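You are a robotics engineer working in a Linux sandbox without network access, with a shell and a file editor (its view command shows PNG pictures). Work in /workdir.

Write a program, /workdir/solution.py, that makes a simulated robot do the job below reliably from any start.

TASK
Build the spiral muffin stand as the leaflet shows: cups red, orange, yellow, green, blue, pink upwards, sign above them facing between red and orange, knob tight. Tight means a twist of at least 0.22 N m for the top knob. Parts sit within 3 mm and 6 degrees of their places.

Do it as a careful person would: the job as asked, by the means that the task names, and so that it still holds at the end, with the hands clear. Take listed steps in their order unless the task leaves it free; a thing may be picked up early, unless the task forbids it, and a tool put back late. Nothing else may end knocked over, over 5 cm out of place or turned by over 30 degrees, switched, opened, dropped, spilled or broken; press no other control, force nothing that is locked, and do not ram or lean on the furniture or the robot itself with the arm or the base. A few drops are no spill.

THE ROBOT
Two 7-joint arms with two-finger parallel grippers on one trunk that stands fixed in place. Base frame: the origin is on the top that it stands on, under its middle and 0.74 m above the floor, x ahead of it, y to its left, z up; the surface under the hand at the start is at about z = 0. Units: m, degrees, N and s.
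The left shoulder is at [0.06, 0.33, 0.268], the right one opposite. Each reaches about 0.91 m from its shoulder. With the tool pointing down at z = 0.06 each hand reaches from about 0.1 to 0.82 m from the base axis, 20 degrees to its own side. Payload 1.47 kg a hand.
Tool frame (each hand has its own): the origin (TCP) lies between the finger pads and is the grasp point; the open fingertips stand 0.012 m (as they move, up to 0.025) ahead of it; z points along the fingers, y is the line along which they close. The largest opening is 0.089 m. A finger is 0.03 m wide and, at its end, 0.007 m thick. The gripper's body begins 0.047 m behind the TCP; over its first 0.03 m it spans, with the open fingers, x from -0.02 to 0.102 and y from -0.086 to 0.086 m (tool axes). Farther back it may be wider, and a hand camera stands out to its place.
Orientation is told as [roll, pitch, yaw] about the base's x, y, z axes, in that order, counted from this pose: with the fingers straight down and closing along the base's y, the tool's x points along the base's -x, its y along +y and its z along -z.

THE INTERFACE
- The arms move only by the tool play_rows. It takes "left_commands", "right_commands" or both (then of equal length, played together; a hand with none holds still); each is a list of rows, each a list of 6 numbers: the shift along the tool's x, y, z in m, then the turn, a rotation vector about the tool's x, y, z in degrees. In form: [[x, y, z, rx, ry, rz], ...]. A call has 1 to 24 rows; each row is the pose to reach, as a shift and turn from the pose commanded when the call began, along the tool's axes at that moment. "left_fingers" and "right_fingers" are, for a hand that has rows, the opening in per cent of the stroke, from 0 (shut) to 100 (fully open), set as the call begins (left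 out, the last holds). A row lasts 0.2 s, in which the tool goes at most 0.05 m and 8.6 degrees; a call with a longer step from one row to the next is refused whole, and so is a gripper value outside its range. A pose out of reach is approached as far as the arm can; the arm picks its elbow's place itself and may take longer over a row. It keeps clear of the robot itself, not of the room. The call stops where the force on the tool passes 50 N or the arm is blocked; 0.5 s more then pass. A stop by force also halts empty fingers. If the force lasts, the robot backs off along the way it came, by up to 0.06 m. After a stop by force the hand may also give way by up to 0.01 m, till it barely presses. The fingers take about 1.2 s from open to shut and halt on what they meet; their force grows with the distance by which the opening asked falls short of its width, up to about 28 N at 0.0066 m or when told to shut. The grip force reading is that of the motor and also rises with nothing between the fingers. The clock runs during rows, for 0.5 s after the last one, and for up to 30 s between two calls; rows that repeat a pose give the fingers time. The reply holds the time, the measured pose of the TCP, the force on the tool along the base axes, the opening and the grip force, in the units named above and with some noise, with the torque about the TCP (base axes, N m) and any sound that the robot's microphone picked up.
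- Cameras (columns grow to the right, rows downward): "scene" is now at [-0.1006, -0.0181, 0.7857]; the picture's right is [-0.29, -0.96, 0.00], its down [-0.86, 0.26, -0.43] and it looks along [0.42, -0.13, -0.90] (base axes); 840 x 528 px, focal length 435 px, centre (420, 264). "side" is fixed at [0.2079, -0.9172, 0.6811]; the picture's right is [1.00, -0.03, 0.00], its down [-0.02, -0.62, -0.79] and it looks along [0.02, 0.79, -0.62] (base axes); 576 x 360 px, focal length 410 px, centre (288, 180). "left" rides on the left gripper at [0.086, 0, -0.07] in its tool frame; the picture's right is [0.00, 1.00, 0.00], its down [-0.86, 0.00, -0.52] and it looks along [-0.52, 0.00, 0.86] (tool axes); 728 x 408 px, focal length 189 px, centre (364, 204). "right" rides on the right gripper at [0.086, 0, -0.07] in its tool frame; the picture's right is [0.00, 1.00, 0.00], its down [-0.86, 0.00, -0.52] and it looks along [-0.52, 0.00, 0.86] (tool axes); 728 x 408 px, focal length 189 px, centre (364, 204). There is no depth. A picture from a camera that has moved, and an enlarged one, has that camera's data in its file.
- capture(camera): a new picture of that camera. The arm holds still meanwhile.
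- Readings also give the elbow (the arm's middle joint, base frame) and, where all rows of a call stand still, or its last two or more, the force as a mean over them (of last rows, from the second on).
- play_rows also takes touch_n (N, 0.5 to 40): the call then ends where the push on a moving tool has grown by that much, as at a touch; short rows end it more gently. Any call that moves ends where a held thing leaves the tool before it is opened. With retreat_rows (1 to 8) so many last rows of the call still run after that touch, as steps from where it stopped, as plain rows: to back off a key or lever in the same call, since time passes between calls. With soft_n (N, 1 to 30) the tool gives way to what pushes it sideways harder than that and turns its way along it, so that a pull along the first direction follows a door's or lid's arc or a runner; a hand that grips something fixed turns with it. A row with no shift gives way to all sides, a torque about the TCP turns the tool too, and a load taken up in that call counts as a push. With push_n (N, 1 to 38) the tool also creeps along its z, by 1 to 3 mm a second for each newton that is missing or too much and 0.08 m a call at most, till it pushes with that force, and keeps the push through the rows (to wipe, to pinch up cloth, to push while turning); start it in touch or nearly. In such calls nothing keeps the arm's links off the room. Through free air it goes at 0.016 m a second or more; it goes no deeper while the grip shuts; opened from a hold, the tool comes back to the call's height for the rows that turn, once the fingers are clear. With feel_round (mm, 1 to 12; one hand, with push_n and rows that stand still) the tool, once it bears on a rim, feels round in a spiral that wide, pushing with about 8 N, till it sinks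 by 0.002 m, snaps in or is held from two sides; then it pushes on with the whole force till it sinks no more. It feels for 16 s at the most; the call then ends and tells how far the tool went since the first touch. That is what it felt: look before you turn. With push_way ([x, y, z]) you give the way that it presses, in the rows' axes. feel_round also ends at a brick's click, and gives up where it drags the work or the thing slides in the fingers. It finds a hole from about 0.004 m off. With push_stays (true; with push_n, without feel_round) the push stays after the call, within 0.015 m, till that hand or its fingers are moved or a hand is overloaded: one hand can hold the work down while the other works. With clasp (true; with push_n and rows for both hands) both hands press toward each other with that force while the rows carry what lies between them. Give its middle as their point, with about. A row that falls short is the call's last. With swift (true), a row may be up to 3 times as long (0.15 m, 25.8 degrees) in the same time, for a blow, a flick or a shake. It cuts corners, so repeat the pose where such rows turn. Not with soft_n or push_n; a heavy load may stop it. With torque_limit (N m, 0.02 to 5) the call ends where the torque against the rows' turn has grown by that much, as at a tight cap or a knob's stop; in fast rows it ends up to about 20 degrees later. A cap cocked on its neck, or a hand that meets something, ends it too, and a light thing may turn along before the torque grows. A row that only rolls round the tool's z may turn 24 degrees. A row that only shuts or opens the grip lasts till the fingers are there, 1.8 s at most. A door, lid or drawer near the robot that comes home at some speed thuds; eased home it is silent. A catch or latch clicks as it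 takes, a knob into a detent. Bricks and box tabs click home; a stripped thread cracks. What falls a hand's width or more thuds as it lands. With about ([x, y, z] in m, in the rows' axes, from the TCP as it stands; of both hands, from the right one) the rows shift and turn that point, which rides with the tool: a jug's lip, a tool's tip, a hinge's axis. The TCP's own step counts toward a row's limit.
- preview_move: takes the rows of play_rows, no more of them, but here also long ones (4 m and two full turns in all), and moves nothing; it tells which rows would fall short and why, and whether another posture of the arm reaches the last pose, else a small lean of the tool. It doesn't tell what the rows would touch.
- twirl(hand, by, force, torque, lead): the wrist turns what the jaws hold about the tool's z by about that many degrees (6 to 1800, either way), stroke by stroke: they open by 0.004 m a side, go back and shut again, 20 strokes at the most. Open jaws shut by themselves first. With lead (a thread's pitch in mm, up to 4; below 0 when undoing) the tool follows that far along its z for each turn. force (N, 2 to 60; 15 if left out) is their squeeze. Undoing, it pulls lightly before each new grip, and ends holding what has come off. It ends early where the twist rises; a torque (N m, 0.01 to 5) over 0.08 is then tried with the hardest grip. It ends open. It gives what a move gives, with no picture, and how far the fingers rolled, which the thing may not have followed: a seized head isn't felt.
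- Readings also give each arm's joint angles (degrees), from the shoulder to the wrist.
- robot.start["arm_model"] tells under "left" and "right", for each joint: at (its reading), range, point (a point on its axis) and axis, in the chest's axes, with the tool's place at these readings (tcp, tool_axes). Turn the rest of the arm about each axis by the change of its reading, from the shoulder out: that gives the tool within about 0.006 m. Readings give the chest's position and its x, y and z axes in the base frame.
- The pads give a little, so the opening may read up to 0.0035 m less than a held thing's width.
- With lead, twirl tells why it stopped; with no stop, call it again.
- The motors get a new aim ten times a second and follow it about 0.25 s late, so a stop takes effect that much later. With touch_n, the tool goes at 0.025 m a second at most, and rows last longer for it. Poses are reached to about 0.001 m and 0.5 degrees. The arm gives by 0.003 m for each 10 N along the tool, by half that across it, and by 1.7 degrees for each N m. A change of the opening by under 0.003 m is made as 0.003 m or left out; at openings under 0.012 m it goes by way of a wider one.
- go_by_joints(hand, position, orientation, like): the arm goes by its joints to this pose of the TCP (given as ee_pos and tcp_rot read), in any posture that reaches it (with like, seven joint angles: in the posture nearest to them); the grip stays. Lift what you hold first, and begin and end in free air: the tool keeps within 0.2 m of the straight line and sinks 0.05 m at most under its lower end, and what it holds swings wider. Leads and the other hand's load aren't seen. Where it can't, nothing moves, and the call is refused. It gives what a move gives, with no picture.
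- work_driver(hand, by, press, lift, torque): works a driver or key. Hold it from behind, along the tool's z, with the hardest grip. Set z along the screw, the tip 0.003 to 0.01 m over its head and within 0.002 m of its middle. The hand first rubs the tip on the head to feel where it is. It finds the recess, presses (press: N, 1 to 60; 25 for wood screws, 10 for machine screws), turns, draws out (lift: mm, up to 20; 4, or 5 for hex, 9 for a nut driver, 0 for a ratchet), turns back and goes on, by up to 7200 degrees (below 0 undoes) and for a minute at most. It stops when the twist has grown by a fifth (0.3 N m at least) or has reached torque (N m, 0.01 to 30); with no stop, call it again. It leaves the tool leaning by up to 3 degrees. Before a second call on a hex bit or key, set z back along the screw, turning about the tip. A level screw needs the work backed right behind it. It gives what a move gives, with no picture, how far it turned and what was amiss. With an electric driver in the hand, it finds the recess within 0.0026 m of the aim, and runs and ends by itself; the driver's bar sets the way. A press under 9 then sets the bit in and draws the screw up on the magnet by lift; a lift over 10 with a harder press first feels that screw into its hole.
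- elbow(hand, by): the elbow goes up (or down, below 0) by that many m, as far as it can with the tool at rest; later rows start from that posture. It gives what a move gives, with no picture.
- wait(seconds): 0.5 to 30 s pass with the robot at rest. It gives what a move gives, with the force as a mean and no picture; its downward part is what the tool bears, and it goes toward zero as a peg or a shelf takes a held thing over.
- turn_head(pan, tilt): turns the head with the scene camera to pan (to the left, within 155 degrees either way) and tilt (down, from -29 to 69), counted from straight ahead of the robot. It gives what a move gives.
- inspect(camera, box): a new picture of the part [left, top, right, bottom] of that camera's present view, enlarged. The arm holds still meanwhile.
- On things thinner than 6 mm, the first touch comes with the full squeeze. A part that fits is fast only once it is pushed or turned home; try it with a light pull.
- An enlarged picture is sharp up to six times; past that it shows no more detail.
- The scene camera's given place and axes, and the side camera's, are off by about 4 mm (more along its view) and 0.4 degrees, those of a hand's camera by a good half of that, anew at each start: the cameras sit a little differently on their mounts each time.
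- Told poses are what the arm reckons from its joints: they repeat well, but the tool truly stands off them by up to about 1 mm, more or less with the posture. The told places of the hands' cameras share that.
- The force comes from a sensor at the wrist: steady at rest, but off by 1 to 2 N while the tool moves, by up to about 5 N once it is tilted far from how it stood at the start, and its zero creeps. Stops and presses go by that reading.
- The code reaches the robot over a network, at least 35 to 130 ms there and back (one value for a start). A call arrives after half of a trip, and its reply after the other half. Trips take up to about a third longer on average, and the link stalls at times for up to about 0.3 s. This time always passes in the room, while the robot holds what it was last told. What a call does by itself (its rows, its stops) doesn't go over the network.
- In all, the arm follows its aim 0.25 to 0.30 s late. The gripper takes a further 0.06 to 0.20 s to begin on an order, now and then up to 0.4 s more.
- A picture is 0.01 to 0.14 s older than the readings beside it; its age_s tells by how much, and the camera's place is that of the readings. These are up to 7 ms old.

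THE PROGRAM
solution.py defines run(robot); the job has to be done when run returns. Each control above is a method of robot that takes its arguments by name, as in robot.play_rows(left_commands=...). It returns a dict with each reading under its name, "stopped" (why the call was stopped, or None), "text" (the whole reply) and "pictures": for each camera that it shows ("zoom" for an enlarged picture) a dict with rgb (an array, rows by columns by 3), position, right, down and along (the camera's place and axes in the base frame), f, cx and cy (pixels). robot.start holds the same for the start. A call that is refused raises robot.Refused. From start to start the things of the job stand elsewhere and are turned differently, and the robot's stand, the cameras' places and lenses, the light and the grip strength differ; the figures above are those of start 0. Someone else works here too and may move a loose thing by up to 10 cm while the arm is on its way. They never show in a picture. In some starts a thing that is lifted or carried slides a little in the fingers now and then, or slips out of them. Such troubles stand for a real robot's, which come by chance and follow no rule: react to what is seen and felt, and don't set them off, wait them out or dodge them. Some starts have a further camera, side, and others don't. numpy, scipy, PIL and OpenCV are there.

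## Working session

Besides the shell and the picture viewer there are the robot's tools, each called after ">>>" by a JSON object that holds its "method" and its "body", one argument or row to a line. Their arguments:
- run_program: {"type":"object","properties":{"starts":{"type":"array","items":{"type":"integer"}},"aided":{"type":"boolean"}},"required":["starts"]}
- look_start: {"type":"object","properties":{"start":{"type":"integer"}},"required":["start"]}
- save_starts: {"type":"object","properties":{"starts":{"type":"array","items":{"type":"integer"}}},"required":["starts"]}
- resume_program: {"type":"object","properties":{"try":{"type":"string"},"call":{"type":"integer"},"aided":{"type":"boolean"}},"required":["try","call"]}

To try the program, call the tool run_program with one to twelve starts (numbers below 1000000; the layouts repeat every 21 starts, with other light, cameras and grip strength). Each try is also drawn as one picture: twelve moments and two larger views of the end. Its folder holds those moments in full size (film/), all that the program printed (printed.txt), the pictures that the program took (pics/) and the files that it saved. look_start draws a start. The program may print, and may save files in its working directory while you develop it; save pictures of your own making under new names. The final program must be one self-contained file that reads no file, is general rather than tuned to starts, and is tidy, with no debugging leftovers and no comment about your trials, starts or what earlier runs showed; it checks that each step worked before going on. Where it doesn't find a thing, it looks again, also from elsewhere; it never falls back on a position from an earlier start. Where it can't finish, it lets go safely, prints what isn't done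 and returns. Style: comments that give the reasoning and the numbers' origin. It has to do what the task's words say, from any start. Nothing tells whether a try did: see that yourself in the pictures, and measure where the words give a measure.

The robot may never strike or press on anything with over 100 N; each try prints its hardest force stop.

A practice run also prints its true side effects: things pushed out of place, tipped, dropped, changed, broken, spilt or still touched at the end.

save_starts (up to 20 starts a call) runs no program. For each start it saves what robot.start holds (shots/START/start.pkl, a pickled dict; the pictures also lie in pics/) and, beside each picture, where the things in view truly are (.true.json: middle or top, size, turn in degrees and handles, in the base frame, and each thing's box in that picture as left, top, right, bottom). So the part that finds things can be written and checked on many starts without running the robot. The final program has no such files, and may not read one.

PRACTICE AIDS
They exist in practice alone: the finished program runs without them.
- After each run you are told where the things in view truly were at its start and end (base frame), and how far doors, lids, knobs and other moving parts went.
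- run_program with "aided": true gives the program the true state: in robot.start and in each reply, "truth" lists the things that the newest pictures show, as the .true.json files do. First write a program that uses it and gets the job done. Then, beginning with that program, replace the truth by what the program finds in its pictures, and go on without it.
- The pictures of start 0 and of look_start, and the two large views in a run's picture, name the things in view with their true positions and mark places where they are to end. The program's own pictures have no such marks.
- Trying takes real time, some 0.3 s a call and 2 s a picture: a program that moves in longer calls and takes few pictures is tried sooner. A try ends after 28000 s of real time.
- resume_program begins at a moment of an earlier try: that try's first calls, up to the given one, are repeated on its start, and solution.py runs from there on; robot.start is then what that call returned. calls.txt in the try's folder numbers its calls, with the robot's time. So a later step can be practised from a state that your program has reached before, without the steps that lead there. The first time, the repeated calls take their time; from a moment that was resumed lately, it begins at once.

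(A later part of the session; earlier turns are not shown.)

```bash
cd /workdir; cat src/a_base.py src/b_shape.py src/c_parts.py
```

```text
import contextlib
import copy
import functools
import itertools
from dataclasses import dataclass

import cv2
import numpy as np
from scipy import ndimage
from scipy.spatial import ConvexHull
from scipy.spatial.transform import Rotation

# ---------------------------------------------------------------------------------------------
# Poses: 4 x 4 matrices in metres; angles are degrees unless a name or docstring says otherwise.
# ---------------------------------------------------------------------------------------------
HANDS = ("left", "right")
OTHER = {"left": "right", "right": "left"}
TOOL_DOWN = np.diag([-1.0, 1.0, -1.0])  # the tool's axes at roll = pitch = yaw = 0
UP = np.array([0.0, 0.0, 1.0])


def pose_of(position=(0, 0, 0), axes=np.eye(3)):
    pose = np.eye(4)
    pose[:3, :3], pose[:3, 3] = axes, position
    return pose


def turn(axis, angle):
    return Rotation.from_euler(axis, angle, degrees=True).as_matrix()


def upright(x, y, z, yaw):
    return pose_of((x, y, z), turn("z", yaw))


def nudge(change):
    """The pose for a shift (first three numbers) and a rotation vector (last three)."""
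    return pose_of(change[:3], Rotation.from_rotvec(change[3:6], degrees=True).as_matrix())


def change_of(pose):
    return np.r_[pose[:3, 3], Rotation.from_matrix(pose[:3, :3]).as_rotvec(degrees=True)]


def shifted(pose, shift):
    return pose_of(pose[:3, 3] + shift, pose[:3, :3])


def inverse(pose):
    return pose_of(-pose[:3, 3] @ pose[:3, :3], pose[:3, :3].T)


def apply(pose, points):
    return np.asarray(points) @ pose[:3, :3].T + pose[:3, 3]


def yaw_of(pose):
    return np.degrees(np.arctan2(pose[1, 0] - pose[0, 1], pose[0, 0] + pose[1, 1]))


def lean_of(pose):
    return np.degrees(np.arccos(np.clip(pose[2, 2], -1, 1)))


def wrap(angle, period=360.0):
    return (angle + period / 2) % period - period / 2


def heading(angle):
    angle = np.radians(angle)
    return np.stack([np.cos(angle), np.sin(angle), np.zeros_like(angle)], -1)


def unit(vectors):
    return vectors / np.maximum(np.linalg.norm(vectors, axis=-1, keepdims=True), 1e-12)


def distance(a, b):
    """How far two poses are shifted and turned against each other."""
    return np.linalg.norm(change_of(inverse(a) @ b).reshape(2, 3), axis=1)


def alike(a, b, within):
    """Whether poses differ by less than this in place, and in their axes at 0.1 m from it."""
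    return np.abs((a - b) * (0.1, 0.1, 0.1, 1)).max((-2, -1)) < within


def apart(a, b):
    """The level distance between two poses."""
    return np.linalg.norm(a[:2, 3] - b[:2, 3])


# ---------------------------------------------------------------------------------------------
# Shapes: the edges that a camera can see of a thing, and the convex solids that hide them.
# ---------------------------------------------------------------------------------------------
class Shape:
    """A thing in its own frame, built from convex solids. Sizes are given in millimetres."""

    def __init__(self, spacing=1.5):
        self.spacing = spacing
        self.points, self.tangents = np.empty((0, 3)), np.empty((0, 3))
        self.planes, self.firsts = np.empty((0, 4)), []  # all solids' faces, and each solid's first
        self.cones, self.rounded = [], np.empty(0, bool)

    def _add_edge(self, points, tangents, rounded=False):
        self.points, self.rounded = np.r_[self.points, points / 1000], np.r_[self.rounded, np.full(len(points), rounded)]
        self.tangents = np.r_[self.tangents, unit(tangents)]

    def _add_solid(self, corners):
        planes = np.unique(ConvexHull(corners / 1000).equations.round(7), axis=0)
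        planes[:, 3] += 0.00012  # a little smaller, so that a solid does not hide its own edges
        self.firsts.append(len(self.planes))
        self.planes = np.r_[self.planes, planes]

    def line(self, a, b):
        count = int(np.linalg.norm(b - a) / self.spacing)
        share = (np.arange(count)[:, None] + 0.5) / max(count, 1)
        self._add_edge(a + share * (b - a), np.tile(b - a, (count, 1)))
        return self

    def outline(self, corners):
        for a, b in zip(corners, np.roll(corners, 1, 0)):
            self.line(a, b)
        return self

    def circle(self, radius, z, x=0.0, rounded=False):
        angles = np.linspace(0, 360, int(2 * np.pi * radius / self.spacing), endpoint=False)
        self._add_edge(heading(angles) * radius + (x, 0, z), heading(angles + 90), rounded)
        return self

    def turned(self, profile, x=0.0, dome=np.inf):
        """A convex solid of revolution from its (radius, height) corners, lowest first. Corners
        higher than dome are rounded: they show only as part of the outline."""
        ring = heading(np.arange(0, 360, 15.0))
        self._add_solid(np.concatenate([ring * radius + (x, 0, z) for radius, z in profile]))
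        for radius, z in profile:
            self.circle(radius, z, x, z > dome)
        self.cones += [np.r_[x, low, high] / 1000 for low, high in zip(profile, profile[1:])]
        return self

    def prism(self, low, high):
        self._add_solid(np.r_[low, high])
        for a, b in zip(low, high):
            self.line(a, b)
        return self.outline(low).outline(high)

    def box(self, xs, ys, zs):
        plan = [(xs[0], ys[0]), (xs[1], ys[0]), (xs[1], ys[1]), (xs[0], ys[1])]
        return self.prism(*(np.c_[plan, np.full(4, float(z))] for z in zs))

    def hides(self, points, eye):
        """Which points lie behind or inside this thing, seen from the eye (own frame)."""
        start = self.planes[:, :3] @ points.T + self.planes[:, 3:]
        slope = (self.planes @ np.r_[eye, 1])[:, None] - start
        crossing = -start / np.where(np.abs(slope) < 1e-12, 1e-12, slope)
        enters = np.maximum.reduceat(np.where(slope < 0, crossing, 0), self.firsts)
        leaves = np.minimum.reduceat(np.where(slope >= 0, crossing, 1), self.firsts)
        return (enters.clip(0) < leaves.clip(None, 1)).any(0)

    def edges(self, eye):
        """Points and directions of the edges and round flanks that the eye sees (own frame)."""
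        soft, shown = self.points[self.rounded], ~self.rounded
        if len(soft):
            shown[self.rounded] = ~self.hides(soft + 0.005 * unit(soft - eye), eye)
        points, tangents = [self.points[shown]], [self.tangents[shown]]
        for x, r0, z0, r1, z1 in self.cones:
            count = int(1000 * np.hypot(r1 - r0, z1 - z0) / self.spacing)
            reach = max(np.hypot(eye[0] - x, eye[1]), 1e-9)
            # The sight line grazes a cone where its radius, carried on to the eye's height,
            # is the eye's distance from the axis times the cosine of the angle between them.
            cosine = (r0 + (r1 - r0) * (eye[2] - z0) / (z1 - z0)) / reach
            for side in (-1, 1) if count and abs(cosine) < 1 else ():
                out = heading(np.degrees(np.arctan2(eye[1], eye[0] - x) + side * np.arccos(cosine)))
                a, b = out * r0 + (x, 0, z0), out * r1 + (x, 0, z1)
                points.append(a + (np.arange(count)[:, None] + 0.5) / count * (b - a))
                tangents.append(np.tile(unit(b - a), (count, 1)))
        points, tangents = np.concatenate(points), np.concatenate(tangents)
        seen = ~self.hides(points, eye)
        return points[seen], tangents[seen]


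def hexagon(across_flats, z, yaw=0.0):
    """Corners of a hexagon with a flat facing along yaw."""
    return heading(np.arange(30, 390, 60.0) + yaw) * across_flats / np.sqrt(3) + (0, 0, z)



# ---------------------------------------------------------------------------------------------
# The kit. Sizes were measured in enlarged pictures of the parts and between the fingers. A
# part's frame lies in the middle of its underside, with x along an arm or out of the sign's face.
# ---------------------------------------------------------------------------------------------
POST_FLATS, HOLE_FLATS = 14.0, 14.4  # mm across the flats: 0.2 mm and 3 degrees of play
POST_SHOULDER, POST_TIP = 0.223, 0.243  # where the full hexagon ends, and the stud on top of it
FOOT_TOP = 0.022
PEG_OUT, PEG_SEAT = 0.085, 0.0065  # a cup's place on its arm
COLOURS = ("red", "orange", "yellow", "green", "blue", "pink")


@dataclass(eq=False)
class Kind:
    shape: Shape
    bulk: list  # upright cylinders that enclose it: x, y, radius, height in mm
    height: float  # of the piece that the fingers hold
    width: float = 0.0  # between the fingers
    floor: float = 0.002  # the fingers stay this far over its underside
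    period: float = 0.0  # the turn after which it looks the same; 0 if it is round
    middle: float = 0.0  # x of the middle between the fingers
    fallen: "Part" = None  # for a kind that has fallen over: the upright kind, as it lies in this frame
    tipped: np.ndarray = None  # and this frame's pose on the table from which it drops back


def ring_shape(radius, height, chamfer, hole_yaw=0.0):
    profile = [(radius, chamfer), (radius, height - chamfer), (radius - chamfer, height)]
    return Shape().turned(profile).outline(hexagon(HOLE_FLATS, height, hole_yaw))


def post_shape():
    shape = Shape().prism(hexagon(POST_FLATS, 22), hexagon(POST_FLATS, 223))
    shape.prism(hexagon(POST_FLATS, 223), hexagon(8.8, 229.3))
    return shape.turned([(4, 229.3), (4, 240), (3, 243)])


POST = Kind(post_shape(), [(0, 0, 8.1, 243)], POST_TIP, POST_FLATS / 1000, period=60)
FOOT = Kind(Shape(6).turned([(82, 0), (82, 13)]),
            [(0, 0, 82, 15), (0, 0, 65, 19), (0, 0, 40, 22)], FOOT_TOP)
THICK = Kind(ring_shape(17.85, 18, 0.9), [(0, 0, 18, 18)], 0.018, 0.036, period=60)
THIN = Kind(ring_shape(14.9, 8, 1), [(0, 0, 15, 8)], 0.008, 0.030, period=60)
ARM = Kind(ring_shape(14.85, 26, 1).box((12, 75), (-7.2, 7.2), (0.7, 6.6))
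           .turned([(12.8, 0.2), (12.8, 7)], 85).turned([(3.9, 7), (3.9, 14.7), (2.8, 16.3)], 85),
           [(0, 0, 15, 26), (85, 0, 13, 7), (85, 0, 4, 16)] + [(x, 0, 9, 6) for x in range(20, 75, 12)],
           0.026, 0.030, floor=0.009, period=360)  # held above its bar, so from any side
ARM_END = Kind(ARM.shape, ARM.bulk, 0.007, 0.026, floor=0.0015, period=360, middle=PEG_OUT)  # held by its disc
SIGN = Kind(ring_shape(14.8, 26, 1, 30).box((14.1, 17.6), (-37.3, 37.3), (0.5, 25.3)),
            [(0, 0, 15, 26)] + [(16, y, 5, 26) for y in range(-36, 37, 12)],
            0.026, 0.0325, floor=0.009, period=360, middle=0.00125)
CUP = Kind(Shape().turned([(13, 0), (13, 10)]).turned([(25.3, 10.9), (28.9, 28)]).circle(27.3, 28),
           [(0, 0, 29, 28)], 0.028, 0.0575, floor=0.010)
KNOB = Kind(Shape().turned([(10.8, 0), (10.8, 17.3)])
            .turned([(16.8, 17.3), (17.2, 27), (15.7, 29.7), (12, 32.3), (7, 32.9)], dome=26),
            [(0, 0, 17, 33)], 0.0275, 0.034, floor=0.007)
TIN = Kind(Shape(6).turned([(99, 0), (99, 86)]), [(0, 0, 103, 92), (0, 0, 16, 115)], 0.086)
KIT = {"foot": FOOT, "thick collar": THICK, "arm": ARM, "sign": SIGN, "thin collar": THIN, "knob": KNOB,
       **{colour + " cup": CUP for colour in COLOURS}, "red tin": TIN, "green tin": TIN}


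@dataclass(eq=False)
class Part:
    name: str
    kind: Kind
    pose: np.ndarray

    def solids(self):
        """Its bulk as the planner's solids (see gap_to)."""
        bulk = np.array(self.kind.bulk) / 1000
        middles = apply(self.pose, bulk * (1, 1, 0, 0.5) @ np.eye(4)[:, [0, 1, 3]])
        radius, half, cosine, sine = bulk[:, 2], bulk[:, 3] / 2, abs(self.pose[2, 2]), np.hypot(*self.pose[:2, 2])
        return np.c_[middles, np.minimum(radius + half * sine, np.hypot(radius, half)), half * cosine + radius * sine, 0 * half]


class Group:
    """Parts that stand firmly together, as one shape in the given frame."""

    def __init__(self, parts, frame):
        self.members = [(part.kind.shape, inverse(frame) @ part.pose) for part in parts]
        self.points = np.concatenate([apply(pose, shape.points) for shape, pose in self.members])

    def hides(self, points, eye):
        return np.any([shape.hides(apply(inverse(pose), points), apply(inverse(pose), eye)) for shape, pose in self.members], 0)

    def edges(self, eye):
        found = []
        for shape, pose in self.members:
            points, tangents = shape.edges(apply(inverse(pose), eye))
            edges = np.c_[apply(pose, points), tangents @ pose[:3, :3].T]
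            for other, place in self.members:
                if place is not pose:
                    edges = edges[~other.hides(apply(inverse(place), edges[:, :3]), apply(inverse(place), eye))]
            found.append(edges)
        return np.hsplit(np.concatenate(found), 2)


def fallen_kind(kind, lean, roll, spin=0.0):
    """A kind as it lies after a fall: spun about its own axis, then leaning by lean about y. Held
    along y, rolled back by roll and let go on the table, it drops upright or onto its side."""
    def grounded(shape, pose):
        return shifted(pose, -apply(pose, shape.points)[:, 2].min() * UP)

    axes = turn("y", -lean) @ turn("z", spin)
    part = Part("", kind, grounded(kind.shape, pose_of(-axes[:, 2] * kind.height / 2, axes)))
    shape, bulk = Group([part], np.eye(4)), [(x, y, r, z + half) for x, y, z, r, half, _ in 1000 * part.solids()]
    return Kind(shape, bulk, shape.points[:, 2].max(), kind.width, period=0 if lean == 180 else 360,
                fallen=part, tipped=grounded(shape, pose_of(axes=turn("y", roll))))


# The ways in which each kind can lie, from its shape. The wrist allows a roll of 100 degrees at
# most, so what lies upside down comes upright by way of its side.
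FALLS = {ARM: [(90, 60, 91.3), (90, 60, -91.3), (188, 85)], CUP: [(80, 55), (180, 100)],
         KNOB: [(90, 80), (70, 60), (180, 90)], THICK: [(90, 55)], THIN: [(90, 55)]}
FALLEN = {kind: [fallen_kind(kind, *fall) for fall in falls] for kind, falls in FALLS.items()}


# ---------------------------------------------------------------------------------------------
# The gripper, in its tool frame, from the robot's data and from side views.
# ---------------------------------------------------------------------------------------------
STROKE = 0.0887
PAD_HALF = 0.016
TILTS = (-62, 38)  # the hand leans so far over the table: any further, and its block or its camera would touch


def tip_ahead(opening):
    """How far the fingertips stand ahead of the TCP: they swing on 55 mm links as they shut."""
    return np.sqrt(0.055 ** 2 - (0.0355 - (STROKE - opening) / 2) ** 2) - 0.030


@functools.cache
def hand_boxes(opening):
    """The hand as boxes (x, y and z ranges in mm): body, block, camera, strut, plug, flange, fingers."""
    boxes = [((-20, 29), (-50, 50), (-80, -48)), ((-37, 37), (-50, 50), (-152, -80)),
             ((-56, -32), (-16, 16), (-120, -83)), ((72, 108), (-13, 13), (-100, -66)),
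             ((37, 80), (-8, 8), (-130, -95)), ((-15, 15), (-55, 55), (-175, -152)), ((-38, 38), (-38, 38), (-240, -152))]
    pad, tip = 500 * opening, 1000 * tip_ahead(opening)
    for thick, back, front in ((7, 9, 0), (14, 36, 9), (34, 60, 36), (44, 110, 60)):
        for side in (-1, 1):
            boxes.append(((-16, 16), sorted((side * pad, side * (pad + thick))), (tip - back, tip - front)))
    return boxes


@functools.cache
def hand_shape(opening):
    """What of the hand can stand in its own camera's view: the body and the fingers."""
    shape, boxes = Shape(50), hand_boxes(opening)
    for box in boxes[:1] + boxes[-8:]:
        shape.box(*box)
    return shape


@functools.cache
def hand_balls(opening):
    """The hand as balls (x, y, z, radius) that fill its boxes and bulge a little towards the edges."""
    balls = []
    for box in np.array(hand_boxes(opening)):
        radius = np.diff(box).min() / 2
        steps = [np.linspace(low + radius, high - radius, int(np.ceil((high - low) / radius / 1.4 - 0.5)))
                 for low, high in box]
        balls += [(*centre, radius + min(0.2 * radius, 3)) for centre in itertools.product(*steps)]
    return np.array(balls) / 1000


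def tool_axes(azimuth, tilt):
    """The fingers lean by tilt towards azimuth, with the camera behind them."""
    return turn("z", azimuth) @ turn("y", -tilt) @ TOOL_DOWN


def grasp_of(kind, azimuth, tilt):
    """The tool's pose in a part's frame. The part's top meets the pads' middle line, as deep as
    its floor allows; where that is less than 4 mm, it lies nearer to the pads' lower corner."""
    axes = tool_axes(azimuth, tilt)
    sine, cosine = np.sin(np.radians(tilt)), np.cos(np.radians(tilt))
    depth = (kind.height - kind.floor - PAD_HALF * abs(sine)) / cosine
    aside = (0.004 - depth) * cosine / sine if depth < 0.004 else 0.0
    held = (aside, 0, tip_ahead(kind.width) - max(depth, 0.004))
    return pose_of((kind.middle, 0, kind.height) - axes @ held, axes)


@functools.cache
def fallen_grasp_of(kind, azimuth, tilt):
    """The same for a fallen kind, or None. The pads cover as much as they can of its upper part, yet
    stay 2 mm off the table, also once it is rolled, and 2.5 mm off an arm's bar on their way down."""
    axes, points, own = tool_axes(azimuth, tilt), kind.shape.points, kind.fallen.kind
    band = apply(kind.fallen.pose, np.outer(np.linspace(max(own.floor, own.height - 0.014), own.height, 8), UP))
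    offsets = np.mgrid[-18:19, :1, :20].reshape(3, -1).T / 1000
    tips = band.mean(0) + offsets @ axes.T

    def depths(points):
        local = (points - tips[:, None]) @ axes
        return np.minimum(PAD_HALF - np.abs(local[..., 0]), -local[..., 2])

    corners = tips[:, None] + PAD_HALF * np.outer((-1, 1), axes[:, 0])
    clear = np.minimum(corners[..., 2], apply(kind.tipped, corners)[..., 2]).min(1) > 0.002
    beside = points[np.abs(np.abs(points[:, 1]) - kind.width / 2 - 0.012) < 0.01]
    for below in np.arange(0, 0.03, 0.003):
        clear &= (depths(beside - below * UP) < -0.0025).all(1)
    cover = clear * depths(band).clip(0, 0.005).mean(1) - 0.01 * np.linalg.norm(offsets, axis=1)
    return pose_of(tips[cover.argmax()] - tip_ahead(kind.width) * axes[:, 2], axes) if cover.max() > 0.0018 else None
```

```bash
cd /workdir; cat src/d_arm.py src/e_room.py
```

```text
# ---------------------------------------------------------------------------------------------
# The arms: where their links are, and which joint angles reach a pose.
# ---------------------------------------------------------------------------------------------
# Capsules round the right arm's links, from its outline in pictures: the joint that carries each
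# (from 0), its two ends from that joint with the arm upright, and its radius, in mm. The thin ones
# fill the rims of the shoulder's flat sides, which pass close to the stand. The left is mirrored.
CAPSULES = [
    (0, (0, 0, -250), (0, 0, 0), 47), (0, (0, 35, 0), (0, 70, 0), 47),
    *((0, (-17, y, z), (17, y, z), 28) for y in (-26, 88) for z in (-17, 17)),
    *((1, (x, 88, 45), (x, 88, 127), 28) for x in (-19, 19)),
    (1, (0, 70, 110), (0, 35, 110), 47), (1, (0, 0, 108), (0, 0, 200), 46),
    (2, (0, 0, -80), (22, 20, -20), 44), (2, (52, 28, 0), (52, -76, 0), 46),
    (3, (0, -82, 0), (-78, -82, 80), 42), (3, (-78, -45, 80), (-78, 0, 78), 45), (3, (-78, 0, 115), (-78, 0, 180), 44),
    (4, (0, 0, -170), (0, 0, -140), 43), (4, (0, -25, -110), (0, -62, -45), 34), (4, (0, -55, 0), (0, 22, 0), 42),
    (5, (-25, 10, 0), (-76, 0, -3), 42)]


def balls_along(a, b, radius):
    """A capsule as balls, three quarters of their radius apart (metres from millimetres)."""
    count = int(np.ceil(np.linalg.norm(np.subtract(b, a)) / (0.75 * radius))) + 1
    return np.c_[np.linspace(a, b, count), np.full(count, radius)] / 1000


def turns_about(axis, angles):
    """Rotation matrices about one unit axis, for an array of angles."""
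    cross = np.cross(np.eye(3), axis)
    angles = np.radians(angles)[..., None, None]
    return np.eye(3) + np.sin(angles) * cross + (1 - np.cos(angles)) * (cross @ cross)


class Arm:
    def __init__(self, model, chest):
        # Turn the told chain back, joint by joint, to the upright arm at which all readings are 0.
        points, axes = np.array(model["point"]) + chest, unit(np.array(model["axis"]))
        tcp, tool = np.array(model["tcp"]) + chest, np.array(model["tool_axes"]).T
        for i, reading in enumerate(model["at"]):
            back = turns_about(axes[i], -reading)
            points[i + 1:] = (points[i + 1:] - points[i]) @ back.T + points[i]
            axes[i + 1:] = axes[i + 1:] @ back.T
            tcp, tool = back @ (tcp - points[i]) + points[i], back @ tool
        self.shoulder, self.axes, self.tool = points[0], axes.round(), tool.round()
        self.offsets = np.diff(np.r_[points, [tcp]], axis=0) * (1, 0, 1)
        self.low, self.high = np.array(model["range"]).T
        self.hand = self.axes[0, 2]  # +1 for the right arm, -1 for its mirror image
        balls = [balls_along(a, b, radius) * (1, self.hand, 1, 1) for _, a, b, radius in CAPSULES]
        self.links = np.repeat([capsule[0] for capsule in CAPSULES], [len(b) for b in balls])
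        self.centres, self.radii = np.concatenate(balls)[:, :3], np.concatenate(balls)[:, 3]

    def frames(self, joints):
        """For rows of joint angles: the poses of the seven links and of the tool."""
        joints = np.atleast_2d(joints)
        frames = np.tile(np.eye(4), (len(joints), 8, 1, 1))
        axes, place = np.eye(3), self.shoulder
        for i in range(7):
            axes = axes @ turns_about(self.axes[i], joints[:, i])
            frames[:, i, :3, :3], frames[:, i, :3, 3] = axes, place
            place = place + axes @ self.offsets[i]
        frames[:, 7, :3, :3], frames[:, 7, :3, 3] = axes @ self.tool, place
        return frames

    def balls(self, frames):
        own = frames[:, self.links]
        return (own[..., :3, :3] @ self.centres[..., None])[..., 0] + own[..., :3, 3]

    def apart(self, one, other):
        """How far the links lie apart in two postures."""
        return np.linalg.norm(np.subtract(*self.balls(self.frames(np.array([one, other])))), axis=1).max()

    def slack(self, joints):
        """Degrees to the nearest end of a joint's range, a stretched elbow or a straight wrist
        (where the arm loses a direction). The elbow's offsets make it stretched at 23 degrees."""
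        ends = np.minimum(joints - self.low, self.high - joints).min(-1)
        return np.minimum(ends, np.minimum(joints[..., 3] - 35, np.abs(joints[..., 5]) + 5))

    def postures(self, tools):
        """Joint angles that reach these tool poses, and the index of the pose for each.

        The spare joint is taken to be the last one. Its angle fixes the wrist point, whose
        distance from the shoulder fixes the elbow's angle; the arm then swivels about the line
        between them until the forearm is square to the wrist's axis (two ways)."""
        index, last, way = (grid.ravel() for grid in np.meshgrid(
            np.arange(len(tools)), np.arange(-165, 166, 5.0), (-1, 1), indexing="ij"))
        flange = tools[index, :3, :3] @ self.tool.T
        wrist = flange @ turns_about(self.axes[6], -last)
        line = tools[index, :3, 3] - flange @ self.offsets[6] - wrist @ self.offsets[5] - self.shoulder
        upper, fore = self.offsets[:3].sum(0), self.offsets[3:5].sum(0)
        cosine = ((line ** 2).sum(1) - upper @ upper - fore @ fore) / (2 * np.hypot(*upper[::2]) * np.hypot(*fore[::2]))
        elbow = np.degrees(np.arccos(cosine.clip(-1, 1)) + np.arctan2(*upper[::2]) - np.arctan2(*fore[::2]))
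        bend = turns_about(self.axes[3], elbow)
        own = unit(upper + bend @ fore)
        own = np.stack([own, np.broadcast_to(self.axes[3], own.shape), np.cross(own, self.axes[3])], 2)
        forearm = (bend[:, None, :, 2] @ own)[:, 0]
        line, hinge = unit(line), wrist[:, :, 1]
        along = (line * hinge).sum(1)
        swivel = -forearm[:, 0] * along / (forearm[:, 2] * np.sqrt(1 - along ** 2) + 1e-12)
        first = unit(hinge - along[:, None] * line)
        third = swivel[:, None] * first + (way * np.sqrt((1 - swivel ** 2).clip(0)))[:, None] * np.cross(line, first)
        found = (np.abs(cosine) < 1) & (np.abs(swivel) < 1)
        top = (np.stack([line, np.cross(third, line), third], 2) @ own.transpose(0, 2, 1))[found]
        rest = (top @ bend[found]).transpose(0, 2, 1) @ wrist[found]
        joints = np.degrees(np.c_[
            np.arctan2(top[:, 1, 2], top[:, 0, 2]), np.arccos(top[:, 2, 2].clip(-1, 1)),
            np.arctan2(top[:, 2, 1], -top[:, 2, 0]), np.radians(elbow[found]),
            np.arctan2(-rest[:, 0, 1], rest[:, 1, 1]), np.arctan2(-rest[:, 2, 0], rest[:, 2, 2])])
        joints = np.c_[joints * (self.hand, 1, self.hand, 1, self.hand, 1), last[found]]
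        # The upper arm lies the same with the shoulder turned half round and bent the other way.
        joints = np.r_[joints, wrap(joints * (1, -1, 1, 1, 1, 1, 1) + (180, 0, 180, 0, 0, 0, 0))]
        return joints, np.tile(index[found], 2)

    def follow(self, joints, tools):
        """The joint angles after rows to these nearby poses: the arm takes the least joint motion.
        A pose that is missed by 2 mm or more gives angles out of every range."""
        for _ in range(4):
            frames = self.frames(joints)
            axes = (frames[:, :7, :3, :3] @ self.axes[..., None])[..., 0]
            levers = frames[:, 7:, :3, 3] - frames[:, :7, :3, 3]
            rates = np.concatenate([np.cross(axes, levers), axes], 2)
            twist = Rotation.from_matrix(tools[:, :3, :3] @ frames[:, 7, :3, :3].transpose(0, 2, 1))
            miss = np.c_[tools[:, :3, 3] - frames[:, 7, :3, 3], twist.as_rotvec()]
            step = rates @ np.linalg.solve(rates.transpose(0, 2, 1) @ rates + 1e-5 * np.eye(6), miss[..., None])
            joints = joints + np.degrees(step[..., 0]).clip(-20, 20)
        return np.where(np.abs(miss).max(1, keepdims=True) < 0.002, joints, 360.0)


# ---------------------------------------------------------------------------------------------
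# The room: the robot keeps clear of itself only, so every move is checked here first.
# ---------------------------------------------------------------------------------------------
FAR = 0.04  # wider gaps are all the same to the planner
CELL, CORNER, CELLS = 0.01, np.array([-0.4, -1.2, 0.0]), (140, 240, 46)  # the map of clutter
BENT = 6  # with a straighter shoulder a pose does not tell its first and third joint apart
TALLEST = 0.35  # the leaflet, 0.3 m high, is the tallest thing on the table


def gap_to(points, solids):
    """Distance to solids: upright cylinders (middle, radius, half height), padded by a sixth number."""
    offset = points - solids[..., :3]
    side = np.hypot(offset[..., 0], offset[..., 1]) - solids[..., 3]
    rise = np.abs(offset[..., 2]) - solids[..., 4]
    return np.hypot(side.clip(0), rise.clip(0)) + np.maximum(side, rise).clip(None, 0) - solids[..., 5]


def as_solids(centres, radii):
    return np.concatenate([centres, np.broadcast_to(np.c_[0 * radii, 0 * radii, radii], centres.shape)], -1)


def least_gap(centres, radii, solids):
    """For each row of balls, the least gap to the solids (one set for all rows, or one each)."""
    solids = np.broadcast_to(solids, (len(centres),) + solids.shape[-2:])
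    middle = centres.mean(1, keepdims=True)
    spread = (np.linalg.norm(centres - middle, axis=2) + radii).max(1, keepdims=True)
    rows, near = np.nonzero(gap_to(middle, solids) < spread + FAR)
    gaps = np.full(len(centres), FAR)
    for at in range(0, len(rows), 4000):
        row, solid = rows[at:at + 4000], near[at:at + 4000]
        np.minimum.at(gaps, row, (gap_to(centres[row], solids[row, solid, None]) - radii).min(1))
    return gaps


def carry(poses, points):
    """Points (one set, or one for each pose) carried by each of the poses."""
    return points @ poses[:, :3, :3].transpose(0, 2, 1) + poses[:, None, :3, 3]


# The trunk as pictures show it: the mast, the head, the pedestal and the plate on it.
TRUNK = np.r_[balls_along((0, 0, 120), (-170, 0, 750), 30), balls_along((-180, 0, 790), (-110, 0, 790), 60)]
TRUNK = np.r_[as_solids(TRUNK[:, :3], TRUNK[:, 3]), [(0, 0, 0.05, 0.052, 0.05, 0)],
              [(x, 0, 0.105, 0.03, 0.018, 0) for x in np.linspace(-0.08, 0.055, 8)]]
SHY = np.array([0, 0, 0, 0, 0, 0.018])  # the robot halts a hand 20 to 27 mm from a column or the other arm


class Room:
    def __init__(self, rig):
        self.rig, self.arms = rig, rig.arms
        self.parts = []  # all that is known to stand on the table or on the stand
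        self.rests = {hand: rig.joints(hand) for hand in HANDS}  # each arm's posture while the other moves
        self.barred = {hand: [] for hand in HANDS}  # tool poses that the robot turned out not to reach
        self.random = np.random.default_rng(0)
        plinths = [(*arm.shoulder[:2], 0.006, 0.063, 0.006, 0) for arm in self.arms.values()]
        sockets = [(arm.shoulder[0] - 0.065, arm.shoulder[1], 0.03, 0.03, 0.03, 0) for arm in self.arms.values()]
        self.trunk = np.r_[TRUNK, plinths, sockets]
        self.set_clutter(np.zeros(CELLS[:2]))

    def now(self):
        """The room with the arms where they stand, in place of where they rest."""
        room = copy.copy(self)
        room.rests = {hand: self.rig.joints(hand) for hand in HANDS}
        return room

    def set_clutter(self, heights):
        """Takes the heights of all that is no part of the job: tins, leaflet, walls."""
        self.heights = heights
        free = (np.arange(CELLS[2]) + 0.5) * CELL > heights[..., None]
        self.clutter = np.ones(CELLS) if free.all() else (ndimage.distance_transform_edt(free) - 0.5) * CELL

    def clutter_gap(self, centres, radii):
        cells = np.moveaxis((centres - CORNER) / CELL - 0.5, -1, 0)
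        return (ndimage.map_coordinates(self.clutter, cells, order=1, mode="nearest") - radii).min(-1)

    def solids(self, spared=()):
        return np.concatenate([np.empty((0, 6))] + [part.solids() for part in self.parts if part not in spared])

    def body(self, hand, joints):
        """That arm's links and its open hand, as solids."""
        arm, balls = self.arms[hand], hand_balls(STROKE)
        frames = arm.frames(joints)
        return as_solids(arm.balls(frames)[0], arm.radii), as_solids(apply(frames[0, 7], balls[:, :3]), balls[:, 3])

    def others(self, hand):
        """The robot without that arm. Aloft, where the arms only swing, the robot keeps 12 mm further off."""
        solids = np.r_[self.trunk, np.concatenate(self.body(OTHER[hand], self.rests[OTHER[hand]])) + SHY]
        solids[solids[:, 2] > 0.38, 5] += 0.012
        return solids

    def hand_gaps(self, hand, tools, opening, load, spared=(), rise=0.0):
        """Gaps of the hand and its load (points in the tool frame) to the room and to the rest of
        the robot, on the whole way straight up by rise."""
        sweep = np.array([0, 0, -rise / 2, 0, rise / 2, 0])
        solids, others = self.solids(spared) + sweep, self.others(hand) + sweep
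        balls = hand_balls(opening)
        centres, radii = carry(tools, balls[:, :3]), balls[:, 3]
        room = np.minimum(least_gap(centres, radii, solids), self.clutter_gap(centres, radii))
        if load is not None:
            # A part may pass closer than the hand may: the kit leaves it little more room itself.
            points, column = carry(tools, load), np.r_[self.arms[hand].shoulder[:2], 0.15, 0.047, 0.16, 0]
            gap = least_gap(points, 0.0, np.r_[solids, others, [column + sweep]])
            room = np.minimum(room, np.minimum(gap, self.clutter_gap(points, 0.0)) + 0.005)
        return room, least_gap(centres, radii, others)

    def link_gaps(self, hand, joints, opening, load=None):
        """Gaps of the arm's links to the room and to the robot, the arm's own hand included."""
        arm, solids, others = self.arms[hand], self.solids(), self.others(hand)
        frames = arm.frames(joints)
        centres = arm.balls(frames)
        swings = (arm.links > 0) | (arm.centres[:, 1] != 0)  # all but the column
        links = as_solids(centres, arm.radii)
        own = links + SHY * (~swings | (arm.links < 2) & (np.abs(arm.centres[:, 1]) > 0.05))[:, None]
        room = np.minimum(self.clutter_gap(centres[:, swings], arm.radii[swings]),
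                          (centres[:, swings, 2] - arm.radii[swings]).min(1))
        robot = np.full(len(frames), FAR)
        for numbers, behind in (((0,), -1), ((1,), -1), ((2, 3), 0), ((4, 5), 1)):
            group = swings & np.isin(arm.links, numbers)
            balls = centres[:, group], arm.radii[group]
            gap = least_gap(*balls, solids)
            if numbers == (0,):  # the shoulder keeps to one circle, so 12 mm are as good as 30 elsewhere
                gap = np.maximum(gap, 10 * gap - 0.09)
            room = np.minimum(room, gap)
            robot = np.minimum(robot, least_gap(*balls, others))
            robot = np.minimum(robot, least_gap(*balls, own[:, arm.links <= behind]))
        balls = hand_balls(opening)
        off_wrist = own[:, (arm.links < 4) | (arm.centres[:, 2] < -0.09)]
        robot = np.minimum(robot, least_gap(carry(frames[:, 7], balls[:, :3]), balls[:, 3], off_wrist))
        if load is not None:
            room = np.minimum(room, least_gap(carry(frames[:, 7], load), 0.0, links[:, swings & (arm.links < 4)]))
        return room, robot

    def posture_costs(self, hand, joints, opening, load=None):
        """Low for roomy postures, endless for those under the margins. The links keep 12 mm from
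        the room, since the arm's posture is foreseen only to a degree or two."""
        room, robot = self.link_gaps(hand, joints, opening, load)
        slack = self.arms[hand].slack(joints)
        costs = 3 * np.exp(-room / 0.012) + 2 * np.exp(-robot / 0.012) + 2 * np.exp(-slack.clip(0) / 12)
        costs += 0.1 * ((joints[:, [0, 2, 4]] / (120, 90, 60)) ** 2).sum(1)  # an untwisted arm is preferred
        return np.where((room > 0.012) & (robot > 0.004) & (slack > 8), costs, np.inf)

    def visits(self, hand, goals, rise, opening, loads=None, spared=()):
        """For each tool pose: the cost of coming straight down to it from rise above, and the
        joint angles to begin with. The hand may touch the spared parts."""
        arm = self.arms[hand]
        room, robot = self.hand_gaps(hand, goals, opening, loads, spared, rise)
        overhung = np.minimum(*self.hand_gaps(hand, goals, opening, loads, spared, rise + 0.12)) < 0  # hard to get at
        hand_costs = 3 * np.exp(-room / 0.008) + 2 * np.exp(-robot / 0.012) + 0.7 * overhung
        for pose in self.barred[hand]:
            robot[alike(goals, pose, 0.02)] = 0
        fits = np.flatnonzero((room > 0.004) & (robot > 0.004))
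        best, entries = np.full(len(goals), np.inf), np.zeros((len(goals), 7))
        joints, index = arm.postures(goals[fits])
        usable = (arm.slack(joints) > 8) & (joints[:, 5] > 0) & (np.abs(joints[:, 0]) < 150)
        joints, index = joints[usable], fits[index[usable]]
        if not len(index):
            return best, entries
        costs = self.posture_costs(hand, joints, opening)
        order = np.lexsort((costs, index))
        rank = np.arange(len(order)) - np.searchsorted(index[order], index[order])
        keep = order[np.isin(rank, (0, 1, 3, 6)) & np.isfinite(costs[order])]  # a few unlike ones for each goal
        joints, index, costs = joints[keep], index[keep], costs[keep]
        for height in np.linspace(0, rise, int(np.ceil(rise / 0.045)) + 1)[1:] if len(keep) else ():
            joints = arm.follow(joints, goals[index] + pose_of((0, 0, height)) - np.eye(4))
            costs = np.maximum(costs, self.posture_costs(hand, joints, opening, None if loads is None else loads[index]))
        costs += 2 * np.exp(-(joints[:, 1] / (1.5 * BENT)) ** 2) + np.where(np.abs(joints[:, 1]) < BENT / 2, np.inf, 0)
        for i in np.argsort(-costs):
            best[index[i]], entries[index[i]] = costs[i] + hand_costs[index[i]], joints[i]
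        return best, entries

    def descends(self, hand, goal, opening, load=None):
        """Whether the links stay clear of the room and the load as the arm goes straight to the goal from where it stands."""
        joints, arm = self.rig.joints(hand)[None], self.arms[hand]
        for place in np.linspace(self.rig.tool(hand)[:3, 3], goal[:3, 3], 11)[1:]:
            joints = arm.follow(joints, pose_of(place, goal[:3, :3])[None])
            if arm.slack(joints)[0] < 0 or self.link_gaps(hand, joints, opening, load)[0][0] < 0.005:
                return False
        return True

    def route(self, hand, start, goal, opening, load=None, berth=0.01):
        """Joint angles between which the arm can go straight, from the start to the goal; or None."""
        arm = self.arms[hand]
        levers = np.array([1.0, 1.0, 0.7, 0.7, 0.4, 0.5, 0.25])  # how far each joint swings the hand

        def gaps(joints):
            tools = arm.frames(joints)[:, 7]
            room, robot = np.minimum(self.hand_gaps(hand, tools, opening, load), self.link_gaps(hand, joints, opening, load))
            lowest = carry(tools, hand_balls(opening)[:, :3] if load is None else load)[..., 2].min(1)
            return np.c_[np.minimum(room, lowest - 0.015), robot, -0.04 * tools[:, 2, 2]]

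        ends = np.array([start, goal])
        at_ends = gaps(ends) - 0.002

        def free(joints):
            """30 mm from the room and berth from the robot, with the fingers pointing downwards;
            near an end that has less, the margin grows from there."""
            away = np.linalg.norm((joints[:, None] - ends) * levers, axis=2)
            margins = (at_ends + 0.0003 * away[..., None]).min(1).clip(None, (0.03, berth, 0.012))
            return (gaps(joints) > margins).all(1) & (np.minimum(joints - arm.low, arm.high - joints) > 0).all(1)

        def passable(a, b):
            """Coarsely first, as most ways fail; then at every 1.5 degrees."""
            way = np.linspace(a, b, int(np.linalg.norm((b - a) * levers) / 1.5) + 3)
            return free(way[4::8]).all() and free(way).all() if len(way) > 16 else free(way).all()

        def grow(tree):
            """Adds branches to a tree of ways: short moves of the tool, mostly upwards, with some
            change of posture, each as far as it is free."""
            stems = [tree[i] for i in (len(tree) * self.random.random(12) ** 0.5).astype(int)]
            roots = np.array([stem[-1] for stem in stems])
            tools = arm.frames(roots)[:, 7]
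            tools[:, :3, 3] += self.random.normal((0, 0, 0.05), (0.05, 0.05, 0.03), (12, 3))
            aims = arm.follow(roots + self.random.normal(0, 10, roots.shape), tools)
            aims = np.where(aims < 360, aims, roots + self.random.normal(0, 20, roots.shape))
            ways = np.linspace(roots, roots + (aims - roots).clip(-30, 30), 21, axis=1)
            reached = np.cumprod(free(ways.reshape(-1, 7)).reshape(12, -1), axis=1).sum(1) - 1
            return [stem + [way[last]] for stem, way, last in zip(stems, ways, reached) if last > 6 and abs(way[last, 1]) > BENT]

        # Two trees of ways grow from the ends till a straight way joins them; then corners are cut.
        trees, new = ([[start]], [[goal]]), [[start]]
        for side in itertools.islice(itertools.cycle((0, 1)), 60):
            for branch in new:
                nearest = min(trees[1 - side], key=lambda other: np.linalg.norm((other[-1] - branch[-1]) * levers))
                if passable(branch[-1], nearest[-1]):
                    way, cut = (branch + nearest[::-1])[::1 - 2 * side], [0]
                    while cut[-1] < len(way) - 1:
                        further = range(len(way) - 1, cut[-1] + 1, -1)
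                        cut.append(next((i for i in further if passable(way[cut[-1]], way[i])), cut[-1] + 1))
                    return np.array(way)[cut]
            new = grow(trees[1 - side])
            trees[1 - side].extend(new)
        return None
```

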